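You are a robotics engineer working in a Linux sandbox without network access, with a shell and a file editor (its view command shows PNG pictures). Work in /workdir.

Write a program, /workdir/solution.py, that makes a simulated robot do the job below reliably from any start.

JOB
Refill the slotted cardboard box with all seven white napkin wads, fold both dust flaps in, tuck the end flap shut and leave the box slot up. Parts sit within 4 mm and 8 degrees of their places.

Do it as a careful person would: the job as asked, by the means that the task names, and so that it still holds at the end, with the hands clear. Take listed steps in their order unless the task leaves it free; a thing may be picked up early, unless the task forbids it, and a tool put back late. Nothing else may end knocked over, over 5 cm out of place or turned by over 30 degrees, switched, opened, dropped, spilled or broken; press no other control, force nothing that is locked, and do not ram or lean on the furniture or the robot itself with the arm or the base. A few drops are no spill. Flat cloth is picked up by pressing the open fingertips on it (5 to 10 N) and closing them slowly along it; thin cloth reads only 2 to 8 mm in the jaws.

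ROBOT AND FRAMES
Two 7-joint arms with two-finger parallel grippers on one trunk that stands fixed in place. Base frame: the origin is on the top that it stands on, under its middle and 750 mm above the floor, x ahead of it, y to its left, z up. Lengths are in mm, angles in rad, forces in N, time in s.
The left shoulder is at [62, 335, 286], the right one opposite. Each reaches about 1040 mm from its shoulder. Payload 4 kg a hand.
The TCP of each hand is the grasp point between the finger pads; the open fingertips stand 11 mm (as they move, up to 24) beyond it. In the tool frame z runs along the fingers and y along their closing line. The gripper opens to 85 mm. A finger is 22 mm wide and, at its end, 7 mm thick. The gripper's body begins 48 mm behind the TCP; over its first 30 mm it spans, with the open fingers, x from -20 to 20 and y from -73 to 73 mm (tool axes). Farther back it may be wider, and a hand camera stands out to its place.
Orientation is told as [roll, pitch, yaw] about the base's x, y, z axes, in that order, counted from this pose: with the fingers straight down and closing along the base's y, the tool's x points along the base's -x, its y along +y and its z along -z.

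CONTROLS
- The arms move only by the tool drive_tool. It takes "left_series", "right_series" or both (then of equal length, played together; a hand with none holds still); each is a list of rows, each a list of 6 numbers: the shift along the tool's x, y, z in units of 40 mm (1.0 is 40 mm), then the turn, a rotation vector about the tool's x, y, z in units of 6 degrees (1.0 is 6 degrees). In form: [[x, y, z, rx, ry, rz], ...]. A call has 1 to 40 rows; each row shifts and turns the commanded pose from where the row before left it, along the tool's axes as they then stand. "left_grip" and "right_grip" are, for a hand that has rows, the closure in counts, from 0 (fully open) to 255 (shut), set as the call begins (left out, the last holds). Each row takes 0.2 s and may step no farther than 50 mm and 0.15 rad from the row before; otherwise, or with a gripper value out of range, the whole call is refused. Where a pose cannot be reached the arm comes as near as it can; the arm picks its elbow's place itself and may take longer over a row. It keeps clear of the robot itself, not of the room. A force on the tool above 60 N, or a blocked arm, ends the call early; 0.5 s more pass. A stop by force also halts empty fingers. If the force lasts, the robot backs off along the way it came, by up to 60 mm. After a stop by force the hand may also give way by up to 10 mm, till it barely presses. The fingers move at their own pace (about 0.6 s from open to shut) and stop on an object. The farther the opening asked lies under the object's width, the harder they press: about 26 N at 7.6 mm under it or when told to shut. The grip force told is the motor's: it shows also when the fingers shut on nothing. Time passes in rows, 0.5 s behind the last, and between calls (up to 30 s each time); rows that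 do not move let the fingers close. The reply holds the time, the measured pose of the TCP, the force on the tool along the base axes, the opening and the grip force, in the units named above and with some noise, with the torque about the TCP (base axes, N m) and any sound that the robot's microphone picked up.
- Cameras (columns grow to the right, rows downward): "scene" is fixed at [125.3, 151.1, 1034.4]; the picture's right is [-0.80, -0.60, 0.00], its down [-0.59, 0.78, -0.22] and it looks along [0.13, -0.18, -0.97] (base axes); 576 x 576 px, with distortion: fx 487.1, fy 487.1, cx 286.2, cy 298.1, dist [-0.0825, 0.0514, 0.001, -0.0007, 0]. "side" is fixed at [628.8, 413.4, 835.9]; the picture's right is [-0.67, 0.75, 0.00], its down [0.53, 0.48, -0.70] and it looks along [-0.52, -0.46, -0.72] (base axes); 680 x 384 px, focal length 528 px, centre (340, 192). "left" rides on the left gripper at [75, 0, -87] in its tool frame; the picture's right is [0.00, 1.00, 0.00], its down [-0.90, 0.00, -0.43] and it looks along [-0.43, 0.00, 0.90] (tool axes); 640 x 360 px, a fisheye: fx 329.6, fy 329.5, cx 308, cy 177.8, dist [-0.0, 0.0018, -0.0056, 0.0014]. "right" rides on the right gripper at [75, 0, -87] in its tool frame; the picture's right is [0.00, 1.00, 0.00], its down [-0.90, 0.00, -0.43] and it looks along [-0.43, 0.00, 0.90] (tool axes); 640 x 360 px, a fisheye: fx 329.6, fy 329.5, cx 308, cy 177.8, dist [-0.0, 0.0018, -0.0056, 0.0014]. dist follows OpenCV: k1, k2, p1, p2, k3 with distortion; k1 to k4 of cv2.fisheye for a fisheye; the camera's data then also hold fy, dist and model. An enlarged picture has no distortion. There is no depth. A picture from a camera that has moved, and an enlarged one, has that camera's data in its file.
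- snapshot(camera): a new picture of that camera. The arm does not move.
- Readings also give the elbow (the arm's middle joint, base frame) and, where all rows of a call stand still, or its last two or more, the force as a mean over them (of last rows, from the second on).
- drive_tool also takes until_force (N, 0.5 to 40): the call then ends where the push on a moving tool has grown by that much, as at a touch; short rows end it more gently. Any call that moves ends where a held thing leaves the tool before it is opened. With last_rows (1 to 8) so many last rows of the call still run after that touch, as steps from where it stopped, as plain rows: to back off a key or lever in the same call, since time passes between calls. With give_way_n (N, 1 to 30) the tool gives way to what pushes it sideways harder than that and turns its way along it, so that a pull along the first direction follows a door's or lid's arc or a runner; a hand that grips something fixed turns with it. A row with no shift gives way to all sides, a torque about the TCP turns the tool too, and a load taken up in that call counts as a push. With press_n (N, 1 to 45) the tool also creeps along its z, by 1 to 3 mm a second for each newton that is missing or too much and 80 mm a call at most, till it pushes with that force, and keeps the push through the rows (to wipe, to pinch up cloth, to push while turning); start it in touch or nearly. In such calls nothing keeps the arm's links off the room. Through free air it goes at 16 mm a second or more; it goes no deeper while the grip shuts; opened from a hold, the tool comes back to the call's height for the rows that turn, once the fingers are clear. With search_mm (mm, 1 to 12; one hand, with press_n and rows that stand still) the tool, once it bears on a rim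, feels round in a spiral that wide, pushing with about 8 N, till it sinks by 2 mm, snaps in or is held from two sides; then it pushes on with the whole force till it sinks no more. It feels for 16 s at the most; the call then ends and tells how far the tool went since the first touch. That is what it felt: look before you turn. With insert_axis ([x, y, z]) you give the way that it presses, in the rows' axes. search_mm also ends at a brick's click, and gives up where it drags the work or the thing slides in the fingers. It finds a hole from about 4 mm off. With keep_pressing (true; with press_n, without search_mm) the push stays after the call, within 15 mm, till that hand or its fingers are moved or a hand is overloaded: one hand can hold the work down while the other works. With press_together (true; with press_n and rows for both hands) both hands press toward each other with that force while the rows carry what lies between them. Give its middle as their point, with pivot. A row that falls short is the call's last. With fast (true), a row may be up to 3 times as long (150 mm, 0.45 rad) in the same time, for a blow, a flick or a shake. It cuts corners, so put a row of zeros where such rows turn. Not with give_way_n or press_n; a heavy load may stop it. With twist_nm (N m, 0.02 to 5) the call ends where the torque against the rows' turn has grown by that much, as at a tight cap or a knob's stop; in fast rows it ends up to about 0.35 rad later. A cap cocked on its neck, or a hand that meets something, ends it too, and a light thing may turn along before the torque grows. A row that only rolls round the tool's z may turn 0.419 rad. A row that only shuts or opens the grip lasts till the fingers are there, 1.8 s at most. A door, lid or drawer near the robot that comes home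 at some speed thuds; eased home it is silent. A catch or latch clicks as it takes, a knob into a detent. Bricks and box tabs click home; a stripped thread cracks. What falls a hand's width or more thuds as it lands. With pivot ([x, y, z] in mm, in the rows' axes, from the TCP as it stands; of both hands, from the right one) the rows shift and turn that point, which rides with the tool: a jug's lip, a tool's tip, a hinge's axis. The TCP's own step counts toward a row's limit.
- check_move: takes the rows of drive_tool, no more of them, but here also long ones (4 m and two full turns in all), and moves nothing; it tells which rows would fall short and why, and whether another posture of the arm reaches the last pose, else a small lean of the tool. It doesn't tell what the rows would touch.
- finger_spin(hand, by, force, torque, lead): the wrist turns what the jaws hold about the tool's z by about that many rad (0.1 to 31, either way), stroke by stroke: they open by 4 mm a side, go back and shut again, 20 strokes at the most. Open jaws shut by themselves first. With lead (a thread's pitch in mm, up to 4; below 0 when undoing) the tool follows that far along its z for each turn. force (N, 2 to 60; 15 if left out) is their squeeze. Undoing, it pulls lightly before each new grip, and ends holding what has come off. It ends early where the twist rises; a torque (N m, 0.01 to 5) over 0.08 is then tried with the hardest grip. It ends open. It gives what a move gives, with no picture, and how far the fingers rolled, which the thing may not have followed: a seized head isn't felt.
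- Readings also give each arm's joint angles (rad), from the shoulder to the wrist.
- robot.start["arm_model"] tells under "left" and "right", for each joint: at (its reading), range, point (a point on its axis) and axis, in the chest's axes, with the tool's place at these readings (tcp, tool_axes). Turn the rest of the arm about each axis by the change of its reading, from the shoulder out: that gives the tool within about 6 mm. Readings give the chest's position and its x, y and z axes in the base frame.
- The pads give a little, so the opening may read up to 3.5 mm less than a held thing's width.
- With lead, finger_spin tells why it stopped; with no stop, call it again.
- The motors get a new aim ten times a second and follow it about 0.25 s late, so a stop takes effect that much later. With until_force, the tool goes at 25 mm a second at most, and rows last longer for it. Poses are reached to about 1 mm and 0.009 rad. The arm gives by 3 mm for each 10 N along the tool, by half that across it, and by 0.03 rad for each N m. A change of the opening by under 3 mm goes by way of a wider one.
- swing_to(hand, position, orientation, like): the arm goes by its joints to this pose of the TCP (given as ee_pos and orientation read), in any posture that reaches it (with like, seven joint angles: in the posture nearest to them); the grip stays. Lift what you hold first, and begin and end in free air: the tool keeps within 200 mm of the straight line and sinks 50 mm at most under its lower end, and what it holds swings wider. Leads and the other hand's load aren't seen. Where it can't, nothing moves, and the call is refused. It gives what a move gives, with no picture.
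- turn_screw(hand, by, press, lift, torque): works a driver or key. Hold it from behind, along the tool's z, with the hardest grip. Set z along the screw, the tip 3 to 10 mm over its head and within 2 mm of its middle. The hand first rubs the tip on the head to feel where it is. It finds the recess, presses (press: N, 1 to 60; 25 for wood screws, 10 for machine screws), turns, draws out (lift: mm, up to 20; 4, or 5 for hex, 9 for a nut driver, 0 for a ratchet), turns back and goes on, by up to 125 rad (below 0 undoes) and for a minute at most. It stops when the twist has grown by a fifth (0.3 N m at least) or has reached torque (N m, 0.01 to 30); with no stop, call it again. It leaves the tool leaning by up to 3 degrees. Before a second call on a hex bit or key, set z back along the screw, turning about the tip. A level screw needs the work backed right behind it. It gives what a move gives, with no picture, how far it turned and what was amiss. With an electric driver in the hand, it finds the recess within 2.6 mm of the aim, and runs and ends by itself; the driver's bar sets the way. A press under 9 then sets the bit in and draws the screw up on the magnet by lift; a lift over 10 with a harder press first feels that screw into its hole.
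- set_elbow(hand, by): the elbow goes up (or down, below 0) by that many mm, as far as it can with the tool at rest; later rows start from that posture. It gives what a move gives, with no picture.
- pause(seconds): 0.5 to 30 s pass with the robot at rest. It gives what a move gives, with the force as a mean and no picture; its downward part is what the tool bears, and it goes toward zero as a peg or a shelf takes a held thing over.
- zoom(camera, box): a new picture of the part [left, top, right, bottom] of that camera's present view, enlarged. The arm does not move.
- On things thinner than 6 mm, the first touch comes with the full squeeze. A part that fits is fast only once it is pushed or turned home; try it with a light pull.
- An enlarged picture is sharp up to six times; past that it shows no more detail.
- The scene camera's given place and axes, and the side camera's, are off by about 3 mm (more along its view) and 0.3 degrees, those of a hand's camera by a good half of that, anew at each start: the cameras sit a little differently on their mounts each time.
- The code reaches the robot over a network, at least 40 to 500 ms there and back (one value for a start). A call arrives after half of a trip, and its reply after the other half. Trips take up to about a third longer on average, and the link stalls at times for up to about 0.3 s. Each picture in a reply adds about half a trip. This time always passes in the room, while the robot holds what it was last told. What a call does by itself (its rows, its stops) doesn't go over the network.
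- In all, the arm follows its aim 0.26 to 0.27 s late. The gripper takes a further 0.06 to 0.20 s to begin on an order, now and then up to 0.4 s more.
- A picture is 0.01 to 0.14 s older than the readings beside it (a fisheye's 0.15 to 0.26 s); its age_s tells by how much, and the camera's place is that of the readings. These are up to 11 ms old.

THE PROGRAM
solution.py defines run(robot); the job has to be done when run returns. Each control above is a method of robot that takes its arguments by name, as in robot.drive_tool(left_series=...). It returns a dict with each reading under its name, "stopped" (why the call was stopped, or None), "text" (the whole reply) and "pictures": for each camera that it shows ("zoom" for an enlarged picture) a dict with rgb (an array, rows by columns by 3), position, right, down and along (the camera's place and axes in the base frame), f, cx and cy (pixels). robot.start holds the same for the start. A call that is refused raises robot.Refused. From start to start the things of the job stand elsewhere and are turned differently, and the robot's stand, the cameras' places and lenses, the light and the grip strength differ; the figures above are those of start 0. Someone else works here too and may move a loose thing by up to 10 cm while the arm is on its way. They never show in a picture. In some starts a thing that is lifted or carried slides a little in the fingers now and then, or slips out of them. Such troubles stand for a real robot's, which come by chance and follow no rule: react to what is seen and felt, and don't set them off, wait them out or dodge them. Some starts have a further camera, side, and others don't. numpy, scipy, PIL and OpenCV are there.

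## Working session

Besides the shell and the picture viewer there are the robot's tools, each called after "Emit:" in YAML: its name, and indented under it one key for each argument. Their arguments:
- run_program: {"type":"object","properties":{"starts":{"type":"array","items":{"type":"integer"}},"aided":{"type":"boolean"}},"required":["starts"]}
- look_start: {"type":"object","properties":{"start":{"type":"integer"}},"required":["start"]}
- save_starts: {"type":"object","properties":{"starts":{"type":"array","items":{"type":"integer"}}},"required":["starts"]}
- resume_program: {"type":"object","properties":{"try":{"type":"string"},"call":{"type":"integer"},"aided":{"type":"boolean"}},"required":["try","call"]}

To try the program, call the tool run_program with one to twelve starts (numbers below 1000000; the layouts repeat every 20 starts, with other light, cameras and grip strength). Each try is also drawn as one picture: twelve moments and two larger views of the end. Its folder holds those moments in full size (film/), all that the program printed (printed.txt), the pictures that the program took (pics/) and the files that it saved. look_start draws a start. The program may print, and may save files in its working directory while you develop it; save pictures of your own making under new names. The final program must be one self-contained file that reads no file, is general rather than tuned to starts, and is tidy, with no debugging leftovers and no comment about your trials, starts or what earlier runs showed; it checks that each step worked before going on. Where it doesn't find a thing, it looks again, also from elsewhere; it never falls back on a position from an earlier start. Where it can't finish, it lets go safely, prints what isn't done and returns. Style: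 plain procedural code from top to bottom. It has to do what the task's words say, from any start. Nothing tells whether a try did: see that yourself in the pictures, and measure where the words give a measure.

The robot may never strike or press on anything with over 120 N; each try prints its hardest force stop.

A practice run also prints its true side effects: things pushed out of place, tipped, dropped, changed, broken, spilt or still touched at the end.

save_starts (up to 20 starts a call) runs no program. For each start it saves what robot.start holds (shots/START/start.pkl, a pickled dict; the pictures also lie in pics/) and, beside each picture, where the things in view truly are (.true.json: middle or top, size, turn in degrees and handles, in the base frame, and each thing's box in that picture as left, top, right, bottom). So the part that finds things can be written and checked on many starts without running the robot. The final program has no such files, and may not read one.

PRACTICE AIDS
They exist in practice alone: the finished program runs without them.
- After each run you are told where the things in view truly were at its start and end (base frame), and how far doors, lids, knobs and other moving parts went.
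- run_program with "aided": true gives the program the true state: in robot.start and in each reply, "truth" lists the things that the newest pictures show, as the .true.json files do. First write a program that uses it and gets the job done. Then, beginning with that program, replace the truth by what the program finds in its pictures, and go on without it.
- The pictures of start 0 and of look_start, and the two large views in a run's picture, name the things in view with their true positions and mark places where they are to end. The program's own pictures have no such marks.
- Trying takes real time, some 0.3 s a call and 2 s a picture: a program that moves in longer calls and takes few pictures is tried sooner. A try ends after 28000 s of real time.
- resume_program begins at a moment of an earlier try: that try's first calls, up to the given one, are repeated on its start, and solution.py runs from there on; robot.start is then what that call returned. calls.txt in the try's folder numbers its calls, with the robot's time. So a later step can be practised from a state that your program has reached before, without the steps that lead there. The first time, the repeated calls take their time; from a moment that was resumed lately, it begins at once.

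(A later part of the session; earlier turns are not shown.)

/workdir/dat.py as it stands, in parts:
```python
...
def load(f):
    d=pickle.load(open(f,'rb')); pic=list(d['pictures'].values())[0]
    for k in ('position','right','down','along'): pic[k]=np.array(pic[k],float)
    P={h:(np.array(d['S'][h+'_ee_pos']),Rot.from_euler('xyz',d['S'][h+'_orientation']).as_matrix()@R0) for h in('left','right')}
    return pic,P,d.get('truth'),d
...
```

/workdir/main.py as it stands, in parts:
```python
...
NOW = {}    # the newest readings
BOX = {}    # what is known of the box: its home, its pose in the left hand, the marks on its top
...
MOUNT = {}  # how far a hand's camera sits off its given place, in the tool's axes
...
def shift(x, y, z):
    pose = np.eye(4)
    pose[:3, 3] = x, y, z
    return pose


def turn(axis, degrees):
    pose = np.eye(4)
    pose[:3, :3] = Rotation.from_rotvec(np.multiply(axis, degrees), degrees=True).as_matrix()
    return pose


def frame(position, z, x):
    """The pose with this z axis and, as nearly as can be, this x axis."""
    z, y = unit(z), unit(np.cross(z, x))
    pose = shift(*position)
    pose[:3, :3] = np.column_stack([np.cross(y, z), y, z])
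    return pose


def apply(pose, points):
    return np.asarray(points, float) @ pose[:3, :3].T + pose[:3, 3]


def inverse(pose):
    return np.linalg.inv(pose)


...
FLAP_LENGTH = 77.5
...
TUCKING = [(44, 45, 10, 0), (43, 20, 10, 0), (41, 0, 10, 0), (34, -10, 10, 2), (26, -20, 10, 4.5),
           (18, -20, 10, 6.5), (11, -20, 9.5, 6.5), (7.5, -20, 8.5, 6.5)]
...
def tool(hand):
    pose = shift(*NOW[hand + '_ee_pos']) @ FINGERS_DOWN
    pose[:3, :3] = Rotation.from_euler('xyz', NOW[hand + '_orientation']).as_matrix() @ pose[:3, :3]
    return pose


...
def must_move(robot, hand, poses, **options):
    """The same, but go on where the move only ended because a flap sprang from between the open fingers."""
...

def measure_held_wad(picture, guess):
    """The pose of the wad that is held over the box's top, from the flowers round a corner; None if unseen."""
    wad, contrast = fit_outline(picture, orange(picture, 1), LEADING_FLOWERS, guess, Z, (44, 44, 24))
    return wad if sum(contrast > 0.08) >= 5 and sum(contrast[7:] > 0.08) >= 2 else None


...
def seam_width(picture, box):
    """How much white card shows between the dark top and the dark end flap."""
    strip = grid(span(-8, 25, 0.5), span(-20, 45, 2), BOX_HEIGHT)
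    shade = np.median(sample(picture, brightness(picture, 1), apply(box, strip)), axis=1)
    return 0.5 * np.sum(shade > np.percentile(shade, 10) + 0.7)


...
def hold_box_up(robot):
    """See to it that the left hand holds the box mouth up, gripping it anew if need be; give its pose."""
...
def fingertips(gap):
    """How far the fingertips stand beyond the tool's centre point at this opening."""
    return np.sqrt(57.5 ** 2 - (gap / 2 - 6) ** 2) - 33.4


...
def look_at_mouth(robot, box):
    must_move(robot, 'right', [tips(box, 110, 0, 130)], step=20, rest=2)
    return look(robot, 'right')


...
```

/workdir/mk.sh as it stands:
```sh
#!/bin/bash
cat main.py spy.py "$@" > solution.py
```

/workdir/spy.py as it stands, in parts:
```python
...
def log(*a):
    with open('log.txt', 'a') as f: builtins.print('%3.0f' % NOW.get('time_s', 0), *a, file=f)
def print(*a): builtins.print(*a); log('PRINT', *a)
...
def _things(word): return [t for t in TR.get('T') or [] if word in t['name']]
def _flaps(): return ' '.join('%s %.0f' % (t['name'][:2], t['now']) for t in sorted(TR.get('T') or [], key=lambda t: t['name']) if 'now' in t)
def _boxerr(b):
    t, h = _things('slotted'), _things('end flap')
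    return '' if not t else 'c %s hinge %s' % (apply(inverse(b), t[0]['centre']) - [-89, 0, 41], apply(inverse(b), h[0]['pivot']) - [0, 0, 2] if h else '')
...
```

View /workdir/v/a.png

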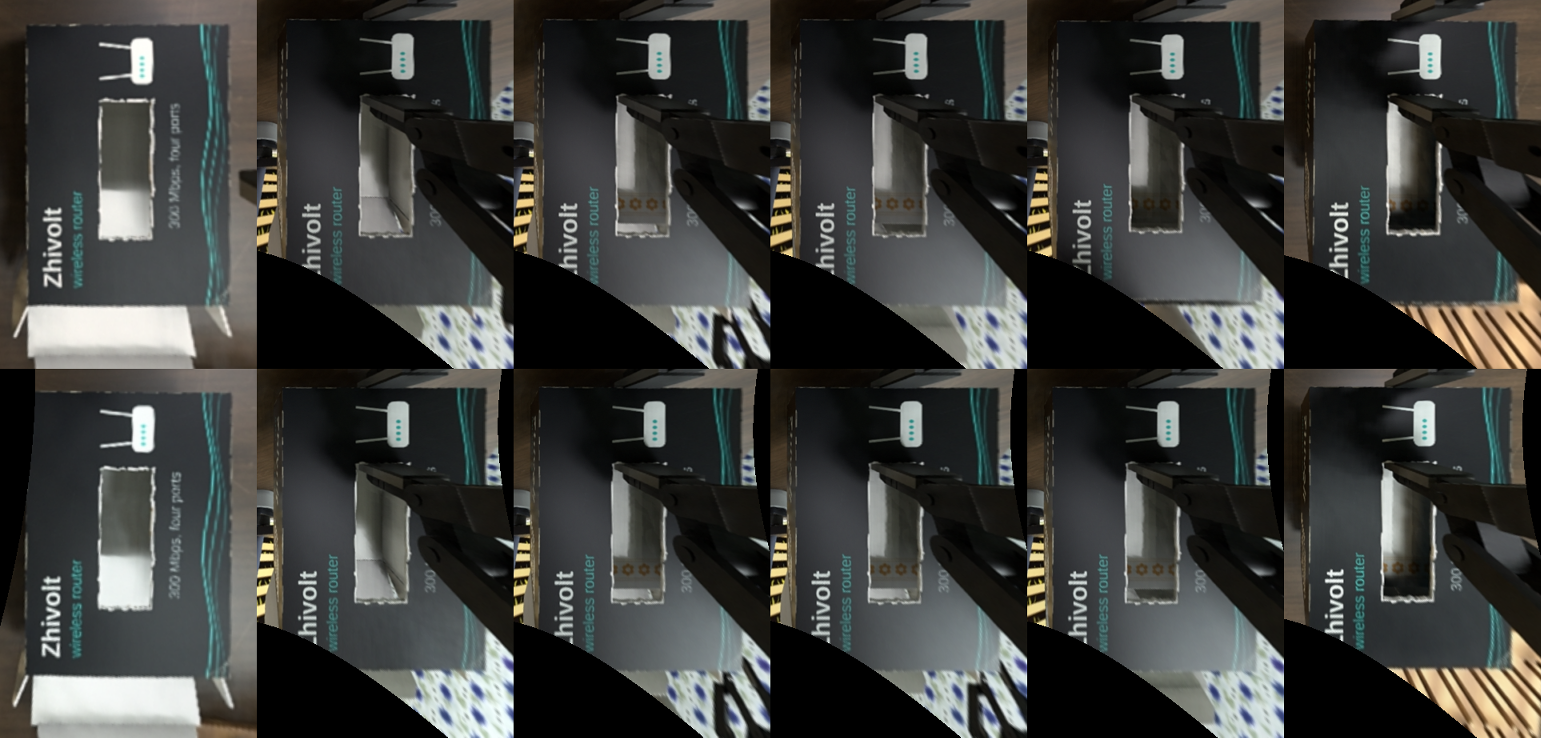

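```bash
cd /workdir && cat > x10.py <<'E'
def experiment(robot):
    import glob
    NOW.update(robot.start)
    s = 62 if abs(robot.start['time_s'] - 349.9) < 0.15 else 58
    d = pickle.load(open('/workdir/runs/046_start%d/d179_held_box_left.pkl' % s, 'rb'))
    BOX.update(d['BOX']); MOUNT.update(d['MOUNT']); NOW.update(d['S'])
    box = hold_box_up(robot); log(_boxerr(box))
    def finger(point, back=0):
        return box @ shift(*point) @ turn(Y, -22) @ frame((fingertips(20) + back, 0, -10), -X, Y)
    way = [apply(shift(0, 0, 2) @ turn(Y, flap) @ shift(0, 0, FLAP_LENGTH - deep) @ turn(Y, tab), (-out, 0, 0)) for flap, tab, out, deep in TUCKING]
    raised = way[-1] + 9 * Z
    def tell(p):
        NOW.update(robot.pause(seconds=0.5)); robot.snapshot(camera='left')
        log(p, 'F', box[:3, :3].T @ NOW['right_ft_force'], 'tip', apply(inverse(box) @ tool('right'), (0, 10, fingertips(20))), apply(inverse(box) @ tool('right'), (0, -10, fingertips(20))), _flaps(), _boxerr(box))
    must_move(robot, 'right', [finger(way[0], 40)], gap=20, rest=2)
    must_move(robot, 'right', [finger(way[0], 6)], step=6, rest=2)
    must_move(robot, 'right', [finger(point) for point in way[:-3]], step=2, rest=2); tell(way[-4])
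    for p in way[-3:] + [raised] + [raised - k * X for k in (2, 4, 5.5, 7, 8, 9)]:
        must_move(robot, 'right', [finger(p)], step=2); tell(p)
    must_move(robot, 'right', [finger(raised, 30), finger(raised, 80)], step=10, rest=0)
    seam_width(look_at_mouth(robot, box), box)
E
./mk.sh x10.py; sed -n 179p runs/046_start58/calls.txt
```

```text
179 365.6 s snapshot
```

Emit:
resume_program:
  try: "046_start62"
  call: 179
  aided: true

```text
start 62: the program ran to its end; ended at 395 s after 40 calls; force stops 0; side effects: napkin box is still touched; picture: runs/047_start62/film.png
truly, at the start (base frame, mm): slotted cardboard box middle [180.0, 80.0, 41.0], turned 88.0 degrees; white napkin wad middle [394.0, -223.0, 61.0], turned 86.0 degrees; white napkin wad middle [352.0, -220.0, 61.0], turned 86.0 degrees; white napkin wad middle [310.0, -217.0, 61.0], turned 86.0 degrees; white napkin wad middle [268.0, -214.0, 61.0], turned 86.0 degrees; white napkin wad middle [226.0, -211.0, 61.0], turned 86.0 degrees; white napkin wad middle [184.0, -208.0, 61.0], turned 86.0 degrees; white napkin wad middle [143.0, -205.0, 61.0], turned 86.0 degrees; front dust flap middle [243.0, -28.0, 39.0], turned to 111.0 degrees (shut 0.0, open 120.0)
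truly, at the end (base frame, mm): slotted cardboard box middle [283.0, 224.0, 103.0], turned 53.0 degrees; white napkin wad middle [267.0, 212.0, 71.0], turned -127.0 degrees; white napkin wad middle [282.0, 209.0, 76.0], turned -127.0 degrees; white napkin wad middle [278.0, 220.0, 81.0], turned -127.0 degrees; white napkin wad middle [285.0, 223.0, 87.0], turned -127.0 degrees; white napkin wad middle [289.0, 228.0, 92.0], turned -127.0 degrees; white napkin wad middle [298.0, 230.0, 97.0], turned -127.0 degrees; white napkin wad middle [303.0, 235.0, 102.0], turned -127.0 degrees; tuck tab middle [271.0, 208.0, 191.0], turned to 3.1 degrees (shut 0.0, open 80.0); box end flap middle [250.0, 180.0, 175.0], turned to -0.0 degrees (shut 0.0, open 90.0); rear dust flap middle [215.0, 206.0, 171.0], turned to 1.5 degrees (shut 0.0, open 120.0); front dust flap middle [284.0, 154.0, 171.0], turned to 1.5 degrees (shut 0.0, open 120.0); artificial rose bunch middle [-156.0, 195.0, 129.0], turned 90.0 degrees
truly, parts that move: front dust flap turns from 0 (shut) to 120 (open) degrees: 111 at the start, -0.9 to 111 on the way, 1.5 at the end; box end flap turns from 0 (shut) to 90 (open) degrees: 61.4 at the start, -0 to 75 on the way, -0 at the end; tuck tab turns from 0 (shut) to 80 (open) degrees: 45 at the start, -39 to 45 on the way, 3.1 at the end; rear dust flap turns from 0 (shut) to 120 (open) degrees: 111.1 at the start, -2.7 to 111.1 on the way, 1.5 at the end
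```

```bash
cd /workdir && cat runs/047_start62/log.txt | cut -c1-200
```

```text
350 c [0.8 2.6 0.2] hinge [0.9 2.4 0.5]
362 [22.1  0.  68.7] F [0.4 0.6 2.6] tip [28.6  1.2 51.9] [21.2  1.2 70.5] bo 23 fr 8 re 8 tu -22 c [-0.4  1.8 -1.5] hinge [-0.6  2.3 -2.5]
365 [11.9  0.  69.2] F [0.5 0.3 1.2] tip [20.1  1.3 49.6] [12.6  1.4 68.1] bo 21 fr 7 re 7 tu -38 c [-0.4  1.8 -1.5] hinge [ 0.5  1.6 -0.6]
368 [ 4.2  0.  70.2] F [3.1 1.9 1.1] tip [12.4  0.1 51.4] [ 4.7 -0.  69.9] bo 14 fr 5 re 5 tu -33 c [-0.9  1.2 -0.9] hinge [-0.7  0.9 -2.3]
371 [ 1.   0.  70.6] F [3.8 2.5 1.2] tip [ 9.  -0.3 51.9] [ 1.4 -0.3 70.5] bo 10 fr 4 re 4 tu -29 c [-1.7  1.2 -1.5] hinge [-1.2  0.3 -1.7]
371 #16 experiment r [257. 193. 217.] F [ 0.5 -1.1  0.9] gap 19.3  stopped in row 6 (right hand): the held thing left the tool; the commanded pose is now the measured one 
375 [ 1.   0.  79.6] F [-0.2  0.1  0.4] tip [ 8.5 -0.4 61. ] [ 1.  -0.4 79.5] bo 4 fr 3 re 3 tu -0 c [ 0.3  1.8 -0.9] hinge [0.9 2.4 0.5]
377 [-1.   0.  79.6] F [-0.1 -0.4  1.9] tip [ 6.6  0.6 61.5] [-0.9  0.5 80. ] bo 4 fr 3 re 3 tu -0 c [-0.4  1.8 -1.5] hinge [ 1.   2.2 -1.2]
380 [-3.   0.  79.6] F [ 0.3 -0.4  1.4] tip [ 4.5 -0.3 61.4] [-2.9 -0.2 80. ] bo 3 fr 2 re 2 tu 1 c [-0.4  1.8 -1.5] hinge [-0.3  1.6 -1.2]
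382 [-4.5  0.  79.6] F [ 2.  -0.4  1.8] tip [ 2.7  0.1 60.6] [-4.8  0.1 79.2] bo 1 fr 2 re 2 tu 2 c [-0.4  1.8 -1.5] hinge [-0.2  1.5 -3. ]
384 [-6.   0.  79.6] F [2.5 0.2 1.4] tip [ 1.5 -0.1 60.7] [-6.1 -0.1 79.2] bo -0 fr 2 re 2 tu 3 c [-0.4  1.8 -1.5] hinge [ 0.5  1.5 -2.3]
386 [-7.   0.  79.6] F [ 1.9 -0.6  2.4] tip [ 0.9 -0.  60.9] [-6.6  0.1 79.4] bo -0 fr 2 re 2 tu 3 c [-1.2  1.8 -2.1] hinge [-1.1  1.7 -1.9]
388 [-8.   0.  79.6] F [ 4.6 -0.1  1.2] tip [ 0.4 -0.3 61. ] [-7.  -0.4 79.5] bo -0 fr 2 re 2 tu 3 c [-1.2  1.8 -2.1] hinge [-1.1  1.7 -1.9]
395 #40 seam_width 7.0 bo -0 fr 2 re 2 tu 3
395 END bo -0 fr 2 re 2 tu 3
```

```bash
cd /workdir && cat > t30.py <<'E'
import glob,pickle,numpy as np
done=set()
for r in sorted(glob.glob('runs/0[2-4]*_start*'),reverse=True):
    s=int(r.split('start')[1])
    if s in done: continue
    fs=sorted(glob.glob(r+'/d*.pkl'))
    if len(fs)<40 or not fs[0].split('/')[-1].startswith('d00'): continue
    done.add(s); last={}; out=[]
    for f in fs[:22]+fs[22::3]:
        d=pickle.load(open(f,'rb'))
        for t in d.get('truth') or []:
            n=t['name']
            if 'wad' in n or 'flap' in n or 'tab' in n: continue
            if 'slotted' in n and 'in hand' in d.get('BOX',{}): last.pop(n,None); continue
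            c=np.array(t['centre'])
            if n in last and np.linalg.norm(c-last[n])>12: out.append('%s %s %s->%s'%(f.split('/')[-1][:16],n[:10],last[n][:2],c[:2]))
            last[n]=c
    if out: print(r[5:],*out[:3],sep=' | ')
print(len(done))
E
time python3 t30.py
```

```text
044_start51 | d157_held_box_le wooden peg [ 265. -159.]->[ 217. -171.]
043_start55 | d024_find_box_sc slotted ca [180.  82.]->[285. 212.] | d086_find_wad_ri wooden peg [ 282. -254.]->[ 256. -227.] | d291_held_box_le wooden peg [ 265. -228.]->[ 247. -260.]
041_start50 | d250_find_box_sc slotted ca [278. 221.]->[182.  83.]
041_start46 | d250_put_box_bac slotted ca [280. 221.]->[231.  31.] | d272_put_box_bac slotted ca [231.  31.]->[291. 117.]
040_start47 | d285_put_box_bac slotted ca [293. 136.]->[230.  84.]
038_start40 | d087_find_box_sc slotted ca [218. 115.]->[180.  82.]
036_start5 | d019_find_box_sc slotted ca [180.  82.]->[272. 204.]
030_start2 | d046_held_box_le wooden peg [ 268. -214.]->[ 247. -213.]
023_start29 | d060_held_box_le wooden peg [ 301. -270.]->[ 278. -240.]
59
real	0m7.703s
user	0m0.703s
sys	0m0.835s
```

```bash
cd /workdir && cat > t31.py <<'E'
import glob,pickle,numpy as np,sys
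for r in sys.argv[1:]:
    last=None; print(r)
    for f in sorted(glob.glob('runs/'+r+'/d*.pkl')):
        d=pickle.load(open(f,'rb'))
        for t in d.get('truth') or []:
            if 'rack' in t['name']:
                c=np.array([*t['centre'][:2],t['yaw']])
                if last is None or np.linalg.norm(c-last)>2.5: print('  ',f.split('/')[-1][:22],c,'prev',pf.split('/')[-1][:16] if last is not None else ''); last=c
                pf=f
E
python3 t31.py 044_start51 043_start55 023_start29 046_start67 046_start62; grep -n "#14[0-9]\|#15[0-9]" runs/044_start51/log.txt | cut -c1-200
```

```text
044_start51
   d003_find_box_scene.pk [ 271. -159.   87.] prev 
   d084_held_box_left.pkl [ 268. -159.   87.] prev d079_find_wad_ri
   d120_held_box_left.pkl [ 265. -159.   87.] prev d115_find_wad_ri
   d157_held_box_left.pkl [ 217. -171.   98.] prev d141_survey_righ
043_start55
   d003_find_box_scene.pk [ 282. -254.   70.] prev 
   d082_held_box_left.pkl [ 256. -227.   80.] prev d069_held_box_le
   d124_held_box_left.pkl [ 260. -228.   80.] prev d119_find_wad_ri
   d172_held_box_left.pkl [ 263. -228.   80.] prev d167_find_wad_ri
   d291_held_box_left.pkl [ 247. -260.   79.] prev d275_survey_righ
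   d347_held_box_left.pkl [ 250. -261.   80.] prev d342_find_wad_ri
023_start29
   d001_find_box_scene.pk [ 300. -270.   66.] prev 
   d060_held_box_left.pkl [ 278. -240.   76.] prev d047_held_box_le
   d131_held_box_left.pkl [ 282. -241.   77.] prev d126_find_wad_ri
046_start67
   d003_find_box_scene.pk [ 332. -194.   97.] prev 
   d064_held_box_left.pkl [ 328. -194.   97.] prev d059_find_wad_ri
   d100_held_box_left.pkl [ 323. -195.   98.] prev d095_find_wad_ri
   d136_held_box_left.pkl [ 319. -195.   99.] prev d131_find_wad_ri
046_start62
   d007_approach_box_left [ 268. -214.   86.] prev 
   d080_held_box_left.pkl [ 272. -214.   86.] prev d075_find_wad_ri
   d116_held_box_left.pkl [ 277. -215.   86.] prev d111_find_wad_ri
   d152_held_box_left.pkl [ 280. -215.   86.] prev d147_find_wad_ri
7:301 #141 survey standing 1 fallen [[238.0, -169.0, 83.0]] true [(239, -168, 81, 138, 54)]
8:301 #142 make_room l [330. 448. 161.] F [ 0.3  0.6 -0.7] gap 47.9 [-1.2  1.7 -1.9  1.6  0.7  2.   3.1]  left hand out of reach, approached as far as the arm can: row 10 (row 10: joint 6, 7 at its en
9:337 #150 set_fingers r [ 274. -234.   92.] F [2.6 1.8 7.1] gap 13.2   
10:342 #151 pinch True at [ 272. -234.   89.] dir [-0.3  0.7 -0.7] gap 8.3
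```

```bash
cd /workdir && sed -n 148,157p runs/044_start51/calls.txt; cat > x11.py <<'E'
def experiment(robot):
    NOW.update(robot.start)
    for c in ('scene', 'right'): robot.snapshot(camera=c)
    log([(t['centre'], t['yaw']) for t in _things('rack')])
E
./mk.sh x11.py
```

```text
148 333.2 s drive_tool
149 336.6 s drive_tool
150 338.8 s drive_tool
151 342.1 s drive_tool
152 345.0 s swing_to
153 347.9 s swing_to
154 356.9 s drive_tool
155 361.7 s drive_tool
156 364.5 s swing_to
157 364.9 s snapshot
```

Emit:
resume_program:
  try: "044_start51"
  call: 151
  aided: true

```text
start 51: the program ran to its end; ended at 344 s after 2 calls; force stops 0; side effects: napkin box is still touched; wad is still touched; picture: runs/048_start51/film.png
truly, at the start (base frame, mm): slotted cardboard box middle [180.0, 81.0, 41.0], turned 88.0 degrees; white napkin wad middle [397.0, -166.0, 61.0], turned 87.0 degrees; white napkin wad middle [355.0, -164.0, 61.0], turned 87.0 degrees; white napkin wad middle [313.0, -161.0, 61.0], turned 87.0 degrees; white napkin wad middle [271.0, -159.0, 61.0], turned 87.0 degrees; white napkin wad middle [229.0, -156.0, 61.0], turned 87.0 degrees; white napkin wad middle [187.0, -154.0, 61.0], turned 87.0 degrees; white napkin wad middle [145.0, -153.0, 61.0], turned 87.0 degrees; front dust flap middle [244.0, -27.0, 39.0], turned to 111.5 degrees (shut 0.0, open 120.0)
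truly, at the end (base frame, mm): slotted cardboard box middle [283.0, 385.0, 179.0], turned 53.0 degrees; white napkin wad middle [265.0, 376.0, 147.0], turned -127.0 degrees; white napkin wad middle [276.0, 376.0, 152.0], turned -127.0 degrees; white napkin wad middle [286.0, 376.0, 158.0], turned -127.0 degrees; white napkin wad middle [290.0, 381.0, 163.0], turned -127.0 degrees; white napkin wad middle [190.0, -197.0, 215.0], turned 145.0 degrees; white napkin wad middle [134.0, -183.0, 61.0], turned 98.0 degrees; white napkin wad middle [92.0, -190.0, 61.0], turned 98.0 degrees; front dust flap middle [294.0, 290.0, 259.0], turned to 106.4 degrees (shut 0.0, open 120.0); rear dust flap middle [188.0, 369.0, 259.0], turned to 106.4 degrees (shut 0.0, open 120.0); box end flap middle [223.0, 306.0, 260.0], turned to 65.8 degrees (shut 0.0, open 90.0); tuck tab middle [220.0, 301.0, 303.0], turned to 44.9 degrees (shut 0.0, open 80.0); wooden peg rack middle [217.0, -171.0, 28.0], turned 98.0 degrees; marker pen middle [32.0, 653.0, 9.0], turned 70.0 degrees
truly, parts that move: front dust flap turns from 0 (shut) to 120 (open) degrees: 111.5 at the start, 106.4 to 111.6 on the way, 106.4 at the end; box end flap turns from 0 (shut) to 90 (open) degrees: 60.7 at the start, 60.7 to 65.8 on the way, 65.8 at the end; tuck tab turns from 0 (shut) to 80 (open) degrees: 42.2 at the start, 42.2 to 44.9 on the way, 44.9 at the end; rear dust flap turns from 0 (shut) to 120 (open) degrees: 111.5 at the start, 106.4 to 111.6 on the way, 106.4 at the end
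```

```bash
cd /workdir; for d in $(ls -d runs/0{2[2-9],3[0-9],4[0-6]}_start*); do if grep -q "measure_held_wad None" $d/log.txt 2>/dev/null; then echo "$d $(grep -A1 'measure_held_wad None' $d/log.txt | grep -v '^--' | cut -c1-62 | sed 's/measure_held_wad //; s/ err.*//' | tr '\n' ';' | cut -c1-230)"; fi; done | sed 's#runs/##'
```

```text
022_start15 280 #141 None 300000040300000;283 #143 off [ -6.6 -14.9] 11.9;
023_start29 104 #51 None 066000000000000;107 #53 off [-16.6  -6.9] -4.0;
040_start46 171 #84 None 000004403020000;174 #86 off [-14.9  -3.1] -4.0;
041_start50 364 #179 None 300000050100000;368 #181 off [ -8.3 -10.3] 2.0;
043_start53 698 #350 None 300010040200000;698 #351 check_grip r [280. 146. 270.] F [0.6 0.3 0.1] gap 0.2;
043_start55 144 #73 None 000000040502000;146 #75 off [-7.2 -9. ] 6.2;
046_start59 197 #103 None 000000030204020;200 #105 None 700000060503000;203 #107 off [-22.8  -4.6] 2.2;282 #145 None 000000030204010;285 #147 off [  2.7 -28.4] 21.7;
046_start61 122 #66 None 400000030100000;125 #68 off [-14.6  -3.6] -4.0;
```

```bash
cd /workdir && ls && wc -l main.py && cmp main.py main_v7.py && awk 'length>120{print FILENAME": "FNR": "length}' main.py && sed -n 1,330p main.py
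```

```text
a0.py
a1.py
am.py
cover.py
dat.py
e1.py
e2.py
e3.py
e4.py
e5.py
e6.py
e7.py
e8.py
e9.py
ed.py
ghost.pkl
kin.py
last.sh
lg.sh
lib.py
main.py
main_v1.py
main_v2.py
main_v3.py
main_v4.py
main_v5.py
main_v6.py
main_v7.py
mk.sh
mont.py
pics
runs
setup.py
shots
sm.py
solution.py
spy.py
start0
summ.py
t1.py
t10.py
t11.py
t12.py
t13.py
t14.py
t15.py
t16.py
t17.py
t18.py
t19.py
t2.py
t20.py
t21.py
t22.py
t23.py
t24.py
t25.py
t26.py
t27.py
t28.py
t29.py
t3.py
t30.py
t31.py
t4.py
t5.py
t6.py
t7.py
t8.py
t9.py
tools.py
v
vis.py
x1.py
x10.py
x11.py
x2.py
x3.py
x4.py
x5.py
x6.py
x8.py
x9.py
xlog.py
1115 main.py
main.py: 596: 121
main.py: 636: 123
main.py: 963: 127
"""Refill the slotted box with seven napkin wads, fold the dust flaps in and tuck the end flap shut.

The left hand pinches the box between its slot and its closed end and holds it mouth up. The right
hand takes the wads from their rack and lets them slide in, then works the flaps. Last, the left
hand sets the box down where it stood.

Poses are 4 x 4 matrices in mm. The box's frame lies in the middle of the end flap's hinge side,
with x out of the mouth and z toward the slot. A wad's frame lies in its middle, with x along its
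long side toward the hand, y along its short side toward the hand and z across its thickness.
"""
from itertools import product

import cv2
import numpy as np
from scipy.optimize import least_squares
from scipy.spatial.transform import Rotation

X, Y, Z = np.eye(3)
NOW = {}    # the newest readings
BOX = {}    # what is known of the box: its home, its pose in the left hand, the marks on its top
TABLE = {}  # what is known of the table: its edge, the rack, the slot emptied last, poses tried in vain
MOUNT = {}  # how far a hand's camera sits off its given place, in the tool's axes


class Trouble(Exception):
    """A step that could not be done."""


# ---------------------------------------------------------------- geometry

def unit(vector):
    return np.array(vector, float) / np.linalg.norm(vector)


def span(low, high, step):
    return np.arange(low, high + step / 2, step)


def shift(x, y, z):
    pose = np.eye(4)
    pose[:3, 3] = x, y, z
    return pose


def turn(axis, degrees):
    pose = np.eye(4)
    pose[:3, :3] = Rotation.from_rotvec(np.multiply(axis, degrees), degrees=True).as_matrix()
    return pose


def frame(position, z, x):
    """The pose with this z axis and, as nearly as can be, this x axis."""
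    z, y = unit(z), unit(np.cross(z, x))
    pose = shift(*position)
    pose[:3, :3] = np.column_stack([np.cross(y, z), y, z])
    return pose


def apply(pose, points):
    return np.asarray(points, float) @ pose[:3, :3].T + pose[:3, 3]


def inverse(pose):
    return np.linalg.inv(pose)


def near(one, other, mm, degrees):
    change = inverse(one) @ other
    angle = np.degrees(Rotation.from_matrix(change[:3, :3]).magnitude())
    return np.linalg.norm(change[:3, 3]) < mm and angle < degrees


def outline(*sides):
    """Points along each side (from, to, the way in which it gets brighter), with that way."""
    steps = (np.arange(12)[:, None] + 0.5) / 12
    return np.array([np.hstack([np.add(start, steps * np.subtract(end, start)), np.tile(way, (12, 1))])
                     for start, end, way in sides])


def rings(radius, *middles):
    """The same for level circles that get brighter inward."""
    ways = np.array([turn(Z, angle)[:3, 0] for angle in span(15, 345, 30)])
    return np.array([np.hstack([middle - radius * ways, ways]) for middle in middles])


# ---------------------------------------------------------------- the things and the hands

WAD_COUNT = 7
BOX_LENGTH, BOX_WIDTH, BOX_HEIGHT = 178, 128, 82
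SLOT_START, SLOT_END, SLOT_HALF = -40.5, -129.5, 17.3
FLAP_LENGTH = 77.5
WAD_TOP = 114       # height of a wad's upper edge in the rack
RACK_PITCH = 42
FLOWERS_END = -40   # where the print of a wad that lies in the box ends

BOX_OUTLINE = outline(((-45, -18.5, 82), (-125, -18.5, 82), Y), ((-45, 16, 82), (-125, 16, 82), -Y),
                      ((SLOT_END, -13, 82), (SLOT_END, 13, 82), X), ((SLOT_START, -13, 82), (SLOT_START, 13, 82), -X),
                      ((1, -50, 82), (1, 0, 82), X), ((1, 0, 82), (1, 50, 82), X))
WAD_EDGE = outline(((-70, 53, -4), (0, 53, -4), Z), ((0, 53, -4), (70, 53, -4), Z),
                   ((-70, 53, 4), (0, 53, 4), -Z), ((0, 53, 4), (70, 53, 4), -Z),
                   ((74, 53, -2), (74, 53, 2), -X), ((-74, 53, -2), (-74, 53, 2), X))
FLOWERS = np.array([(x, y, 4) for x in span(-58.5, 58.5, 13) for y in span(-37.5, 37.5, 12.5)
                    if abs(x) > 58 or abs(y) > 37])
LEADING_FLOWERS = rings(4.5, *FLOWERS[:15])

RIGHT_SHOULDER = 62, -335, 286
WRIST = 337         # from the tool's centre point to the wrist's bend
FINGERS_DOWN = frame((0, 0, 0), -Z, -X)
BOX_GRIP = frame((-154, 0, 90), -Z, -Y)                                 # the left hand in the box's frame
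BOX_ON_THE_WAY = shift(330, 280, 30) @ turn(Z, -127) @ shift(154, 0, 0)
BOX_HELD = shift(330, 290, 85) @ turn(Z, -127) @ turn(Y, -50) @ shift(154, 0, -89)
BOX_ASIDE = shift(320, 470, 165) @ turn(Z, -105) @ turn(Y, -50) @ shift(154, 0, -89)
WAD_SHOWN = shift(9, 0, 96)                                             # a wad over the top, in the box's frame
WAD_GRIP = shift(58, 42, 0) @ turn(Z, -35) @ frame((0, 0, 0), -Y, -X)   # the right hand in a wad's frame
WAD_PINCHES = [(58, 42, 35), (60, 42, 18), (60, 42, 0), (62, 40, 60), (62, 40, 90), (62, 0, 90)]    # x, y, degrees
READY = shift(330, -220, 300) @ turn(X, -35) @ frame((0, 0, 0), -Z, -Y)
MIDWAY = 290, -120, 380                                                 # between the rack and the held box
BOX_LOOKOUTS = [shift(x, y, 300) @ turn(Y, lean) @ FINGERS_DOWN for x, y, lean in
                [(400, 150, 25), (400, 20, 25), (450, 280, 25), (330, 100, 10)]]
WAD_LOOKOUTS = [shift(x, y, 320) @ turn(X, -lean) @ frame((0, 0, 0), -Z, -Y) for x, y, lean in
                [(330, -250, 35), (180, -160, 35), (230, -60, 5), (400, -60, 5), (490, -150, 35), (330, 20, 35),
                 (310, -130, 35), (270, 110, 20), (420, 30, 10), (430, -310, 20)]]

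READY_JOINTS = np.array([0.27, 0.33, -0.72, 1.76, -2.62, -1.69, 0.46])  # reaches the rack and the box's mouth
RAISED_JOINTS = np.array([0, 0.1, 0, 1.6, 0, 1, 0])
LEFT_JOINTS = np.array([0.29, 0.5, -0.13, 1.32, -0.11, 1.73, 2.74])     # from here the left arm reaches the box
JOINT_LIMITS = (-2.5, -0.5, -1.5, 0.2, -2, 0.3, -9), (2.5, 1.5, 1.5, 2.4, 2, 1.95, 9)

# The right hand as blocks (middle, half size): finger pads, links, knuckles, wrist, camera.
HAND_BLOCKS = np.array([(0, 0, 6, 11, 26, 18), (0, 0, -26, 16, 45, 14), (0, 0, -68, 20, 68, 28),
                        (0, 0, -215, 47, 47, 120), (70, 0, -95, 30, 30, 25)])

# The fingertip's way while tucking: angle of the end flap, angle of its tab, mm out along the tab, mm pressed down.
TUCKING = [(44, 45, 10, 0), (43, 20, 10, 0), (41, 0, 10, 0), (34, -10, 10, 2), (26, -20, 10, 4.5),
           (18, -20, 10, 6.5), (11, -20, 9.5, 6.5), (7.5, -20, 8.5, 6.5)]


# ---------------------------------------------------------------- moving

def tool(hand):
    pose = shift(*NOW[hand + '_ee_pos']) @ FINGERS_DOWN
    pose[:3, :3] = Rotation.from_euler('xyz', NOW[hand + '_orientation']).as_matrix() @ pose[:3, :3]
    return pose


def opening(hand):
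    return NOW[hand + '_finger_gap']


def move(robot, hand, poses, gap=None, step=40, swivel=0.13, rest=1, **options):
    """Go through the poses in straight lines; tell whether the hand got there unhindered."""
    rows, here = [], tool(hand)
    for pose in poses:
        change = inverse(here) @ pose
        spin = Rotation.from_matrix(change[:3, :3]).as_rotvec()
        count = int(max(np.linalg.norm(change[:3, 3]) / step, np.linalg.norm(spin) / swivel)) + 1
        for k in range(count):
            way = Rotation.from_rotvec(-spin * k / count).apply(change[:3, 3])
            rows.append([*(way / count / 40).tolist(), *(np.degrees(spin) / count / 6).tolist()])
        here = pose
    rows += [[0.0] * 6] * rest
    if gap is not None:
        options[hand + '_grip'] = round(255 * (1 - gap / 85))
    for first in range(0, len(rows), 40):
        NOW.update(robot.drive_tool(**{hand + '_series': rows[first:first + 40]}, **options))
        if NOW['stopped']:
            return False
    return near(tool(hand), here, 12, 5)


def must_move(robot, hand, poses, **options):
    """The same, but go on where the move only ended because a flap sprang from between the open fingers."""
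    for _ in range(3):
        if move(robot, hand, poses, **options):
            return
        if 'left the tool' not in str(NOW['stopped']) or NOW[hand + '_grasp_force'] > 5:
            break
        poses = poses[np.argmin([np.linalg.norm((pose - tool(hand))[:3, 3]) for pose in poses]):]
    raise Trouble(f'the {hand} arm did not get where it was sent')


def set_fingers(robot, hand, gap):
    move(robot, hand, [], gap=gap, rest=4)
    return opening(hand)


def pose_at(robot, hand, joints):
    """Where the tool is at these joint angles."""
    arm = robot.start['arm_model'][hand]
    pose = shift(*robot.start['chest position'])
    for angle, at, point, axis in zip(joints, arm['at'], np.array(arm['point']), arm['axis']):
        pose = pose @ shift(*point) @ turn(unit(axis), np.degrees(angle - at)) @ shift(*-point)
    return pose @ frame(arm['tcp'], arm['tool_axes'][2], arm['tool_axes'][0])


def follow(robot, hand, joints):
    """Lead the tool along the way that it takes when the joints turn evenly to these angles."""
    way = [pose_at(robot, hand, stop) for stop in np.linspace(NOW[hand + '_joint angles'], joints, 30)]
    off = shift(*(tool(hand) - way[0])[:3, 3])
    move(robot, hand, [off @ pose for pose in way[1:]], step=45, swivel=0.14)


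def swing(robot, hand, joints):
    """Swing the arm to a posture, in steps so short that it takes no detour."""
    now = np.array(NOW[hand + '_joint angles'])
    for stop in np.linspace(now, joints, int(np.abs(joints - now).max() / 1.1) + 2)[1:]:
        pose = pose_at(robot, hand, stop)
        angles = Rotation.from_matrix(pose[:3, :3] @ FINGERS_DOWN[:3, :3]).as_euler('xyz')
        try:
            NOW.update(robot.swing_to(hand=hand, position=pose[:3, 3].tolist(), orientation=angles.tolist(),
                                      like=stop.tolist()))
        except robot.Refused:
            follow(robot, hand, stop)


def take_posture(robot, joints):
    """Swing the right arm so; a wrist that has far to turn, or has to bend the other way, does so high up."""
    for _ in range(3):
        wrist = np.array(NOW['right_joint angles'][4:])
        if np.abs(wrist - joints[4:]).max() > 1.8 or wrist[1] * joints[5] < 0:
            swing(robot, 'right', np.append(RAISED_JOINTS[:4], wrist))
            follow(robot, 'right', np.append(RAISED_JOINTS[:4], joints[4:]))
        if np.abs(joints - NOW['right_joint angles'])[4:].max() <= 1.8:
            swing(robot, 'right', joints)
        if np.abs(joints - NOW['right_joint angles']).max() < 0.6:
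            return
    raise Trouble('the right arm could not take up its posture')


def posture_for(robot, poses):
    """The joint angles, elbow high, with which the right tool ends a way through the poses; None if it cannot."""
    def misfit(joints, pose, like):
        change = inverse(pose) @ pose_at(robot, 'right', joints)
        return np.hstack([change[:3, 3], 300 * Rotation.from_matrix(change[:3, :3]).as_rotvec(), joints - like])

    joints = RAISED_JOINTS
    for pose in poses:
        fit = least_squares(misfit, joints, bounds=JOINT_LIMITS, args=(pose, joints), max_nfev=30)
        joints = np.append(fit.x[:6], (fit.x[6] + np.pi) % (2 * np.pi) - np.pi)
        if np.abs(fit.fun[:6]).max() > 1 or abs(joints[6]) > 2.8:
            return None
    return joints


# ---------------------------------------------------------------- seeing

def look(robot, camera):
    picture = robot.snapshot(camera=camera)['pictures'][camera]
    if camera in MOUNT:
        return {**picture, 'position': picture['position'] + tool(camera)[:3, :3] @ MOUNT[camera]}
    return picture


def pixels(picture, points):
    offset = np.asarray(points, float) - picture['position']
    x, y, z = offset @ picture['right'], offset @ picture['down'], offset @ picture['along']
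    if picture.get('model') == 'fisheye':
        radius = np.hypot(x, y) + 1e-9
        angle = np.arctan2(radius, z)
        gain = angle * np.polyval([*picture['dist'][::-1], 1], angle ** 2) / radius
        u, v = x * gain, y * gain
    else:
        k1, k2, p1, p2, k3 = picture.get('dist', [0] * 5)
        x, y = x / np.maximum(z, 1), y / np.maximum(z, 1)
        square = x * x + y * y
        gain = np.polyval([k3, k2, k1, 1], square)
        u = x * gain + 2 * p1 * x * y + p2 * (square + 2 * x * x)
        v = y * gain + 2 * p2 * x * y + p1 * (square + 2 * y * y)
    return np.stack([picture['cx'] + picture['f'] * u, picture['cy'] + picture.get('fy', picture['f']) * v], -1)


def brightness(picture, channel, blur=0.6):
    return cv2.GaussianBlur(np.log(picture['rgb'][..., channel].astype('f4') + 25), (0, 0), blur)


def orange(picture, blur):
    return brightness(picture, 0, blur) - brightness(picture, 2, blur)


def sample(picture, image, points):
    """The image's values at a grid of points in space; nan where they lie outside of it."""
    places = np.clip(pixels(picture, points), -9, 9999).astype('f4')
    return cv2.remap(image, places[..., 0], places[..., 1], cv2.INTER_LINEAR, borderValue=(np.nan,) * 4)


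def grid(xs, ys, z):
    return np.stack(np.meshgrid(xs, ys, [z], indexing='ij'), -1)[:, :, 0]


def fit_outline(picture, image, sides, pose, axis, reach):
    """Slide the pose across one of its axes, and turn it about that, till the sides lie on edges.

    The reach limits the two slides and the turn. Gives the pose found and the contrast along each side.
    """
    middle = sides[..., :3].mean((0, 1))
    across = np.delete(np.eye(3), axis.argmax(), 0)
    cube = np.stack(np.meshgrid(*[[-1, 0, 1]] * 3), -1).reshape(-1, 3)
    trials = np.stack(np.meshgrid(*[span(-limit, limit, 4) for limit in reach]), -1).reshape(-1, 3)
    for spacing in (4, 2, 1, 0.5, 0.25):
        offsets = max(1.25 * spacing, 1.5) * np.array([[-1], [-0.4], [0.4], [1]])
        probes = (sides[..., None, :3] + offsets * sides[..., None, 3:] - middle).reshape(-1, 3)
        turns = Rotation.from_rotvec(trials[:, 2:] * axis, degrees=True).as_matrix()
        points = probes @ turns.transpose(0, 2, 1) + (middle + trials[:, :2] @ across)[:, None]
        seen = sample(picture, image, apply(pose, points)).reshape(len(trials), len(sides), -1, 4)
        contrast = np.nan_to_num(seen[..., 2:].mean(-1) - seen[..., :2].mean(-1))
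        ranking = np.argsort(-np.tanh(contrast).mean((1, 2)))
        best = trials[ranking[0]]
        trials = np.unique((trials[ranking[:25], None] + cube * spacing / 2).reshape(-1, 3), axis=0)
    found = pose @ shift(*middle + best[:2] @ across) @ turn(axis, best[2]) @ shift(*-middle)
    return found, np.median(contrast[ranking[0]], axis=1)


def spot_box(picture, ruled_out):
    """The best match (score, pose) for a dark top with a light slot and, till it is shut, a white flap at one end."""
    x, y = np.moveaxis(grid(span(-189, 21, 3), span(-75, 75, 3), 0), -1, 0)[:2]
    model = np.full(x.shape, 0.3, 'f4')
    model[(x < 0) & (x > -BOX_LENGTH) & (abs(y) < BOX_WIDTH / 2)] = 0
    model[(x < SLOT_START) & (x > SLOT_END) & (abs(y) < SLOT_HALF)] = 1.5 if 'shut' in BOX else 0.7
    model[(x > 0) & (abs(y) < 55)] = 0.3 if 'shut' in BOX else 1
    image, points = brightness(picture, 0), grid(span(-390, 390, 3), span(-390, 390, 3), BOX_HEIGHT)
    places = points[:1 - len(x), :1 - len(x.T)] - (x[0, 0], y[0, 0], BOX_HEIGHT)
    best = (0, None)
    for heading in span(-150, -40, 5):
        area = shift(260, 150, 0) @ turn(Z, heading)
        view = sample(picture, image, apply(area, points))
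        in_view = cv2.matchTemplate(np.isfinite(view).astype('f4'), np.ones_like(model), cv2.TM_CCORR) / model.size
        score = cv2.matchTemplate(np.nan_to_num(view - image.mean()), model, cv2.TM_CCOEFF_NORMED) * (in_view > 0.85)
        for other in ruled_out:
            score[np.linalg.norm(apply(area, places) - other[:3, 3], axis=2) < 40] = 0
        if score.max() > best[0]:
```

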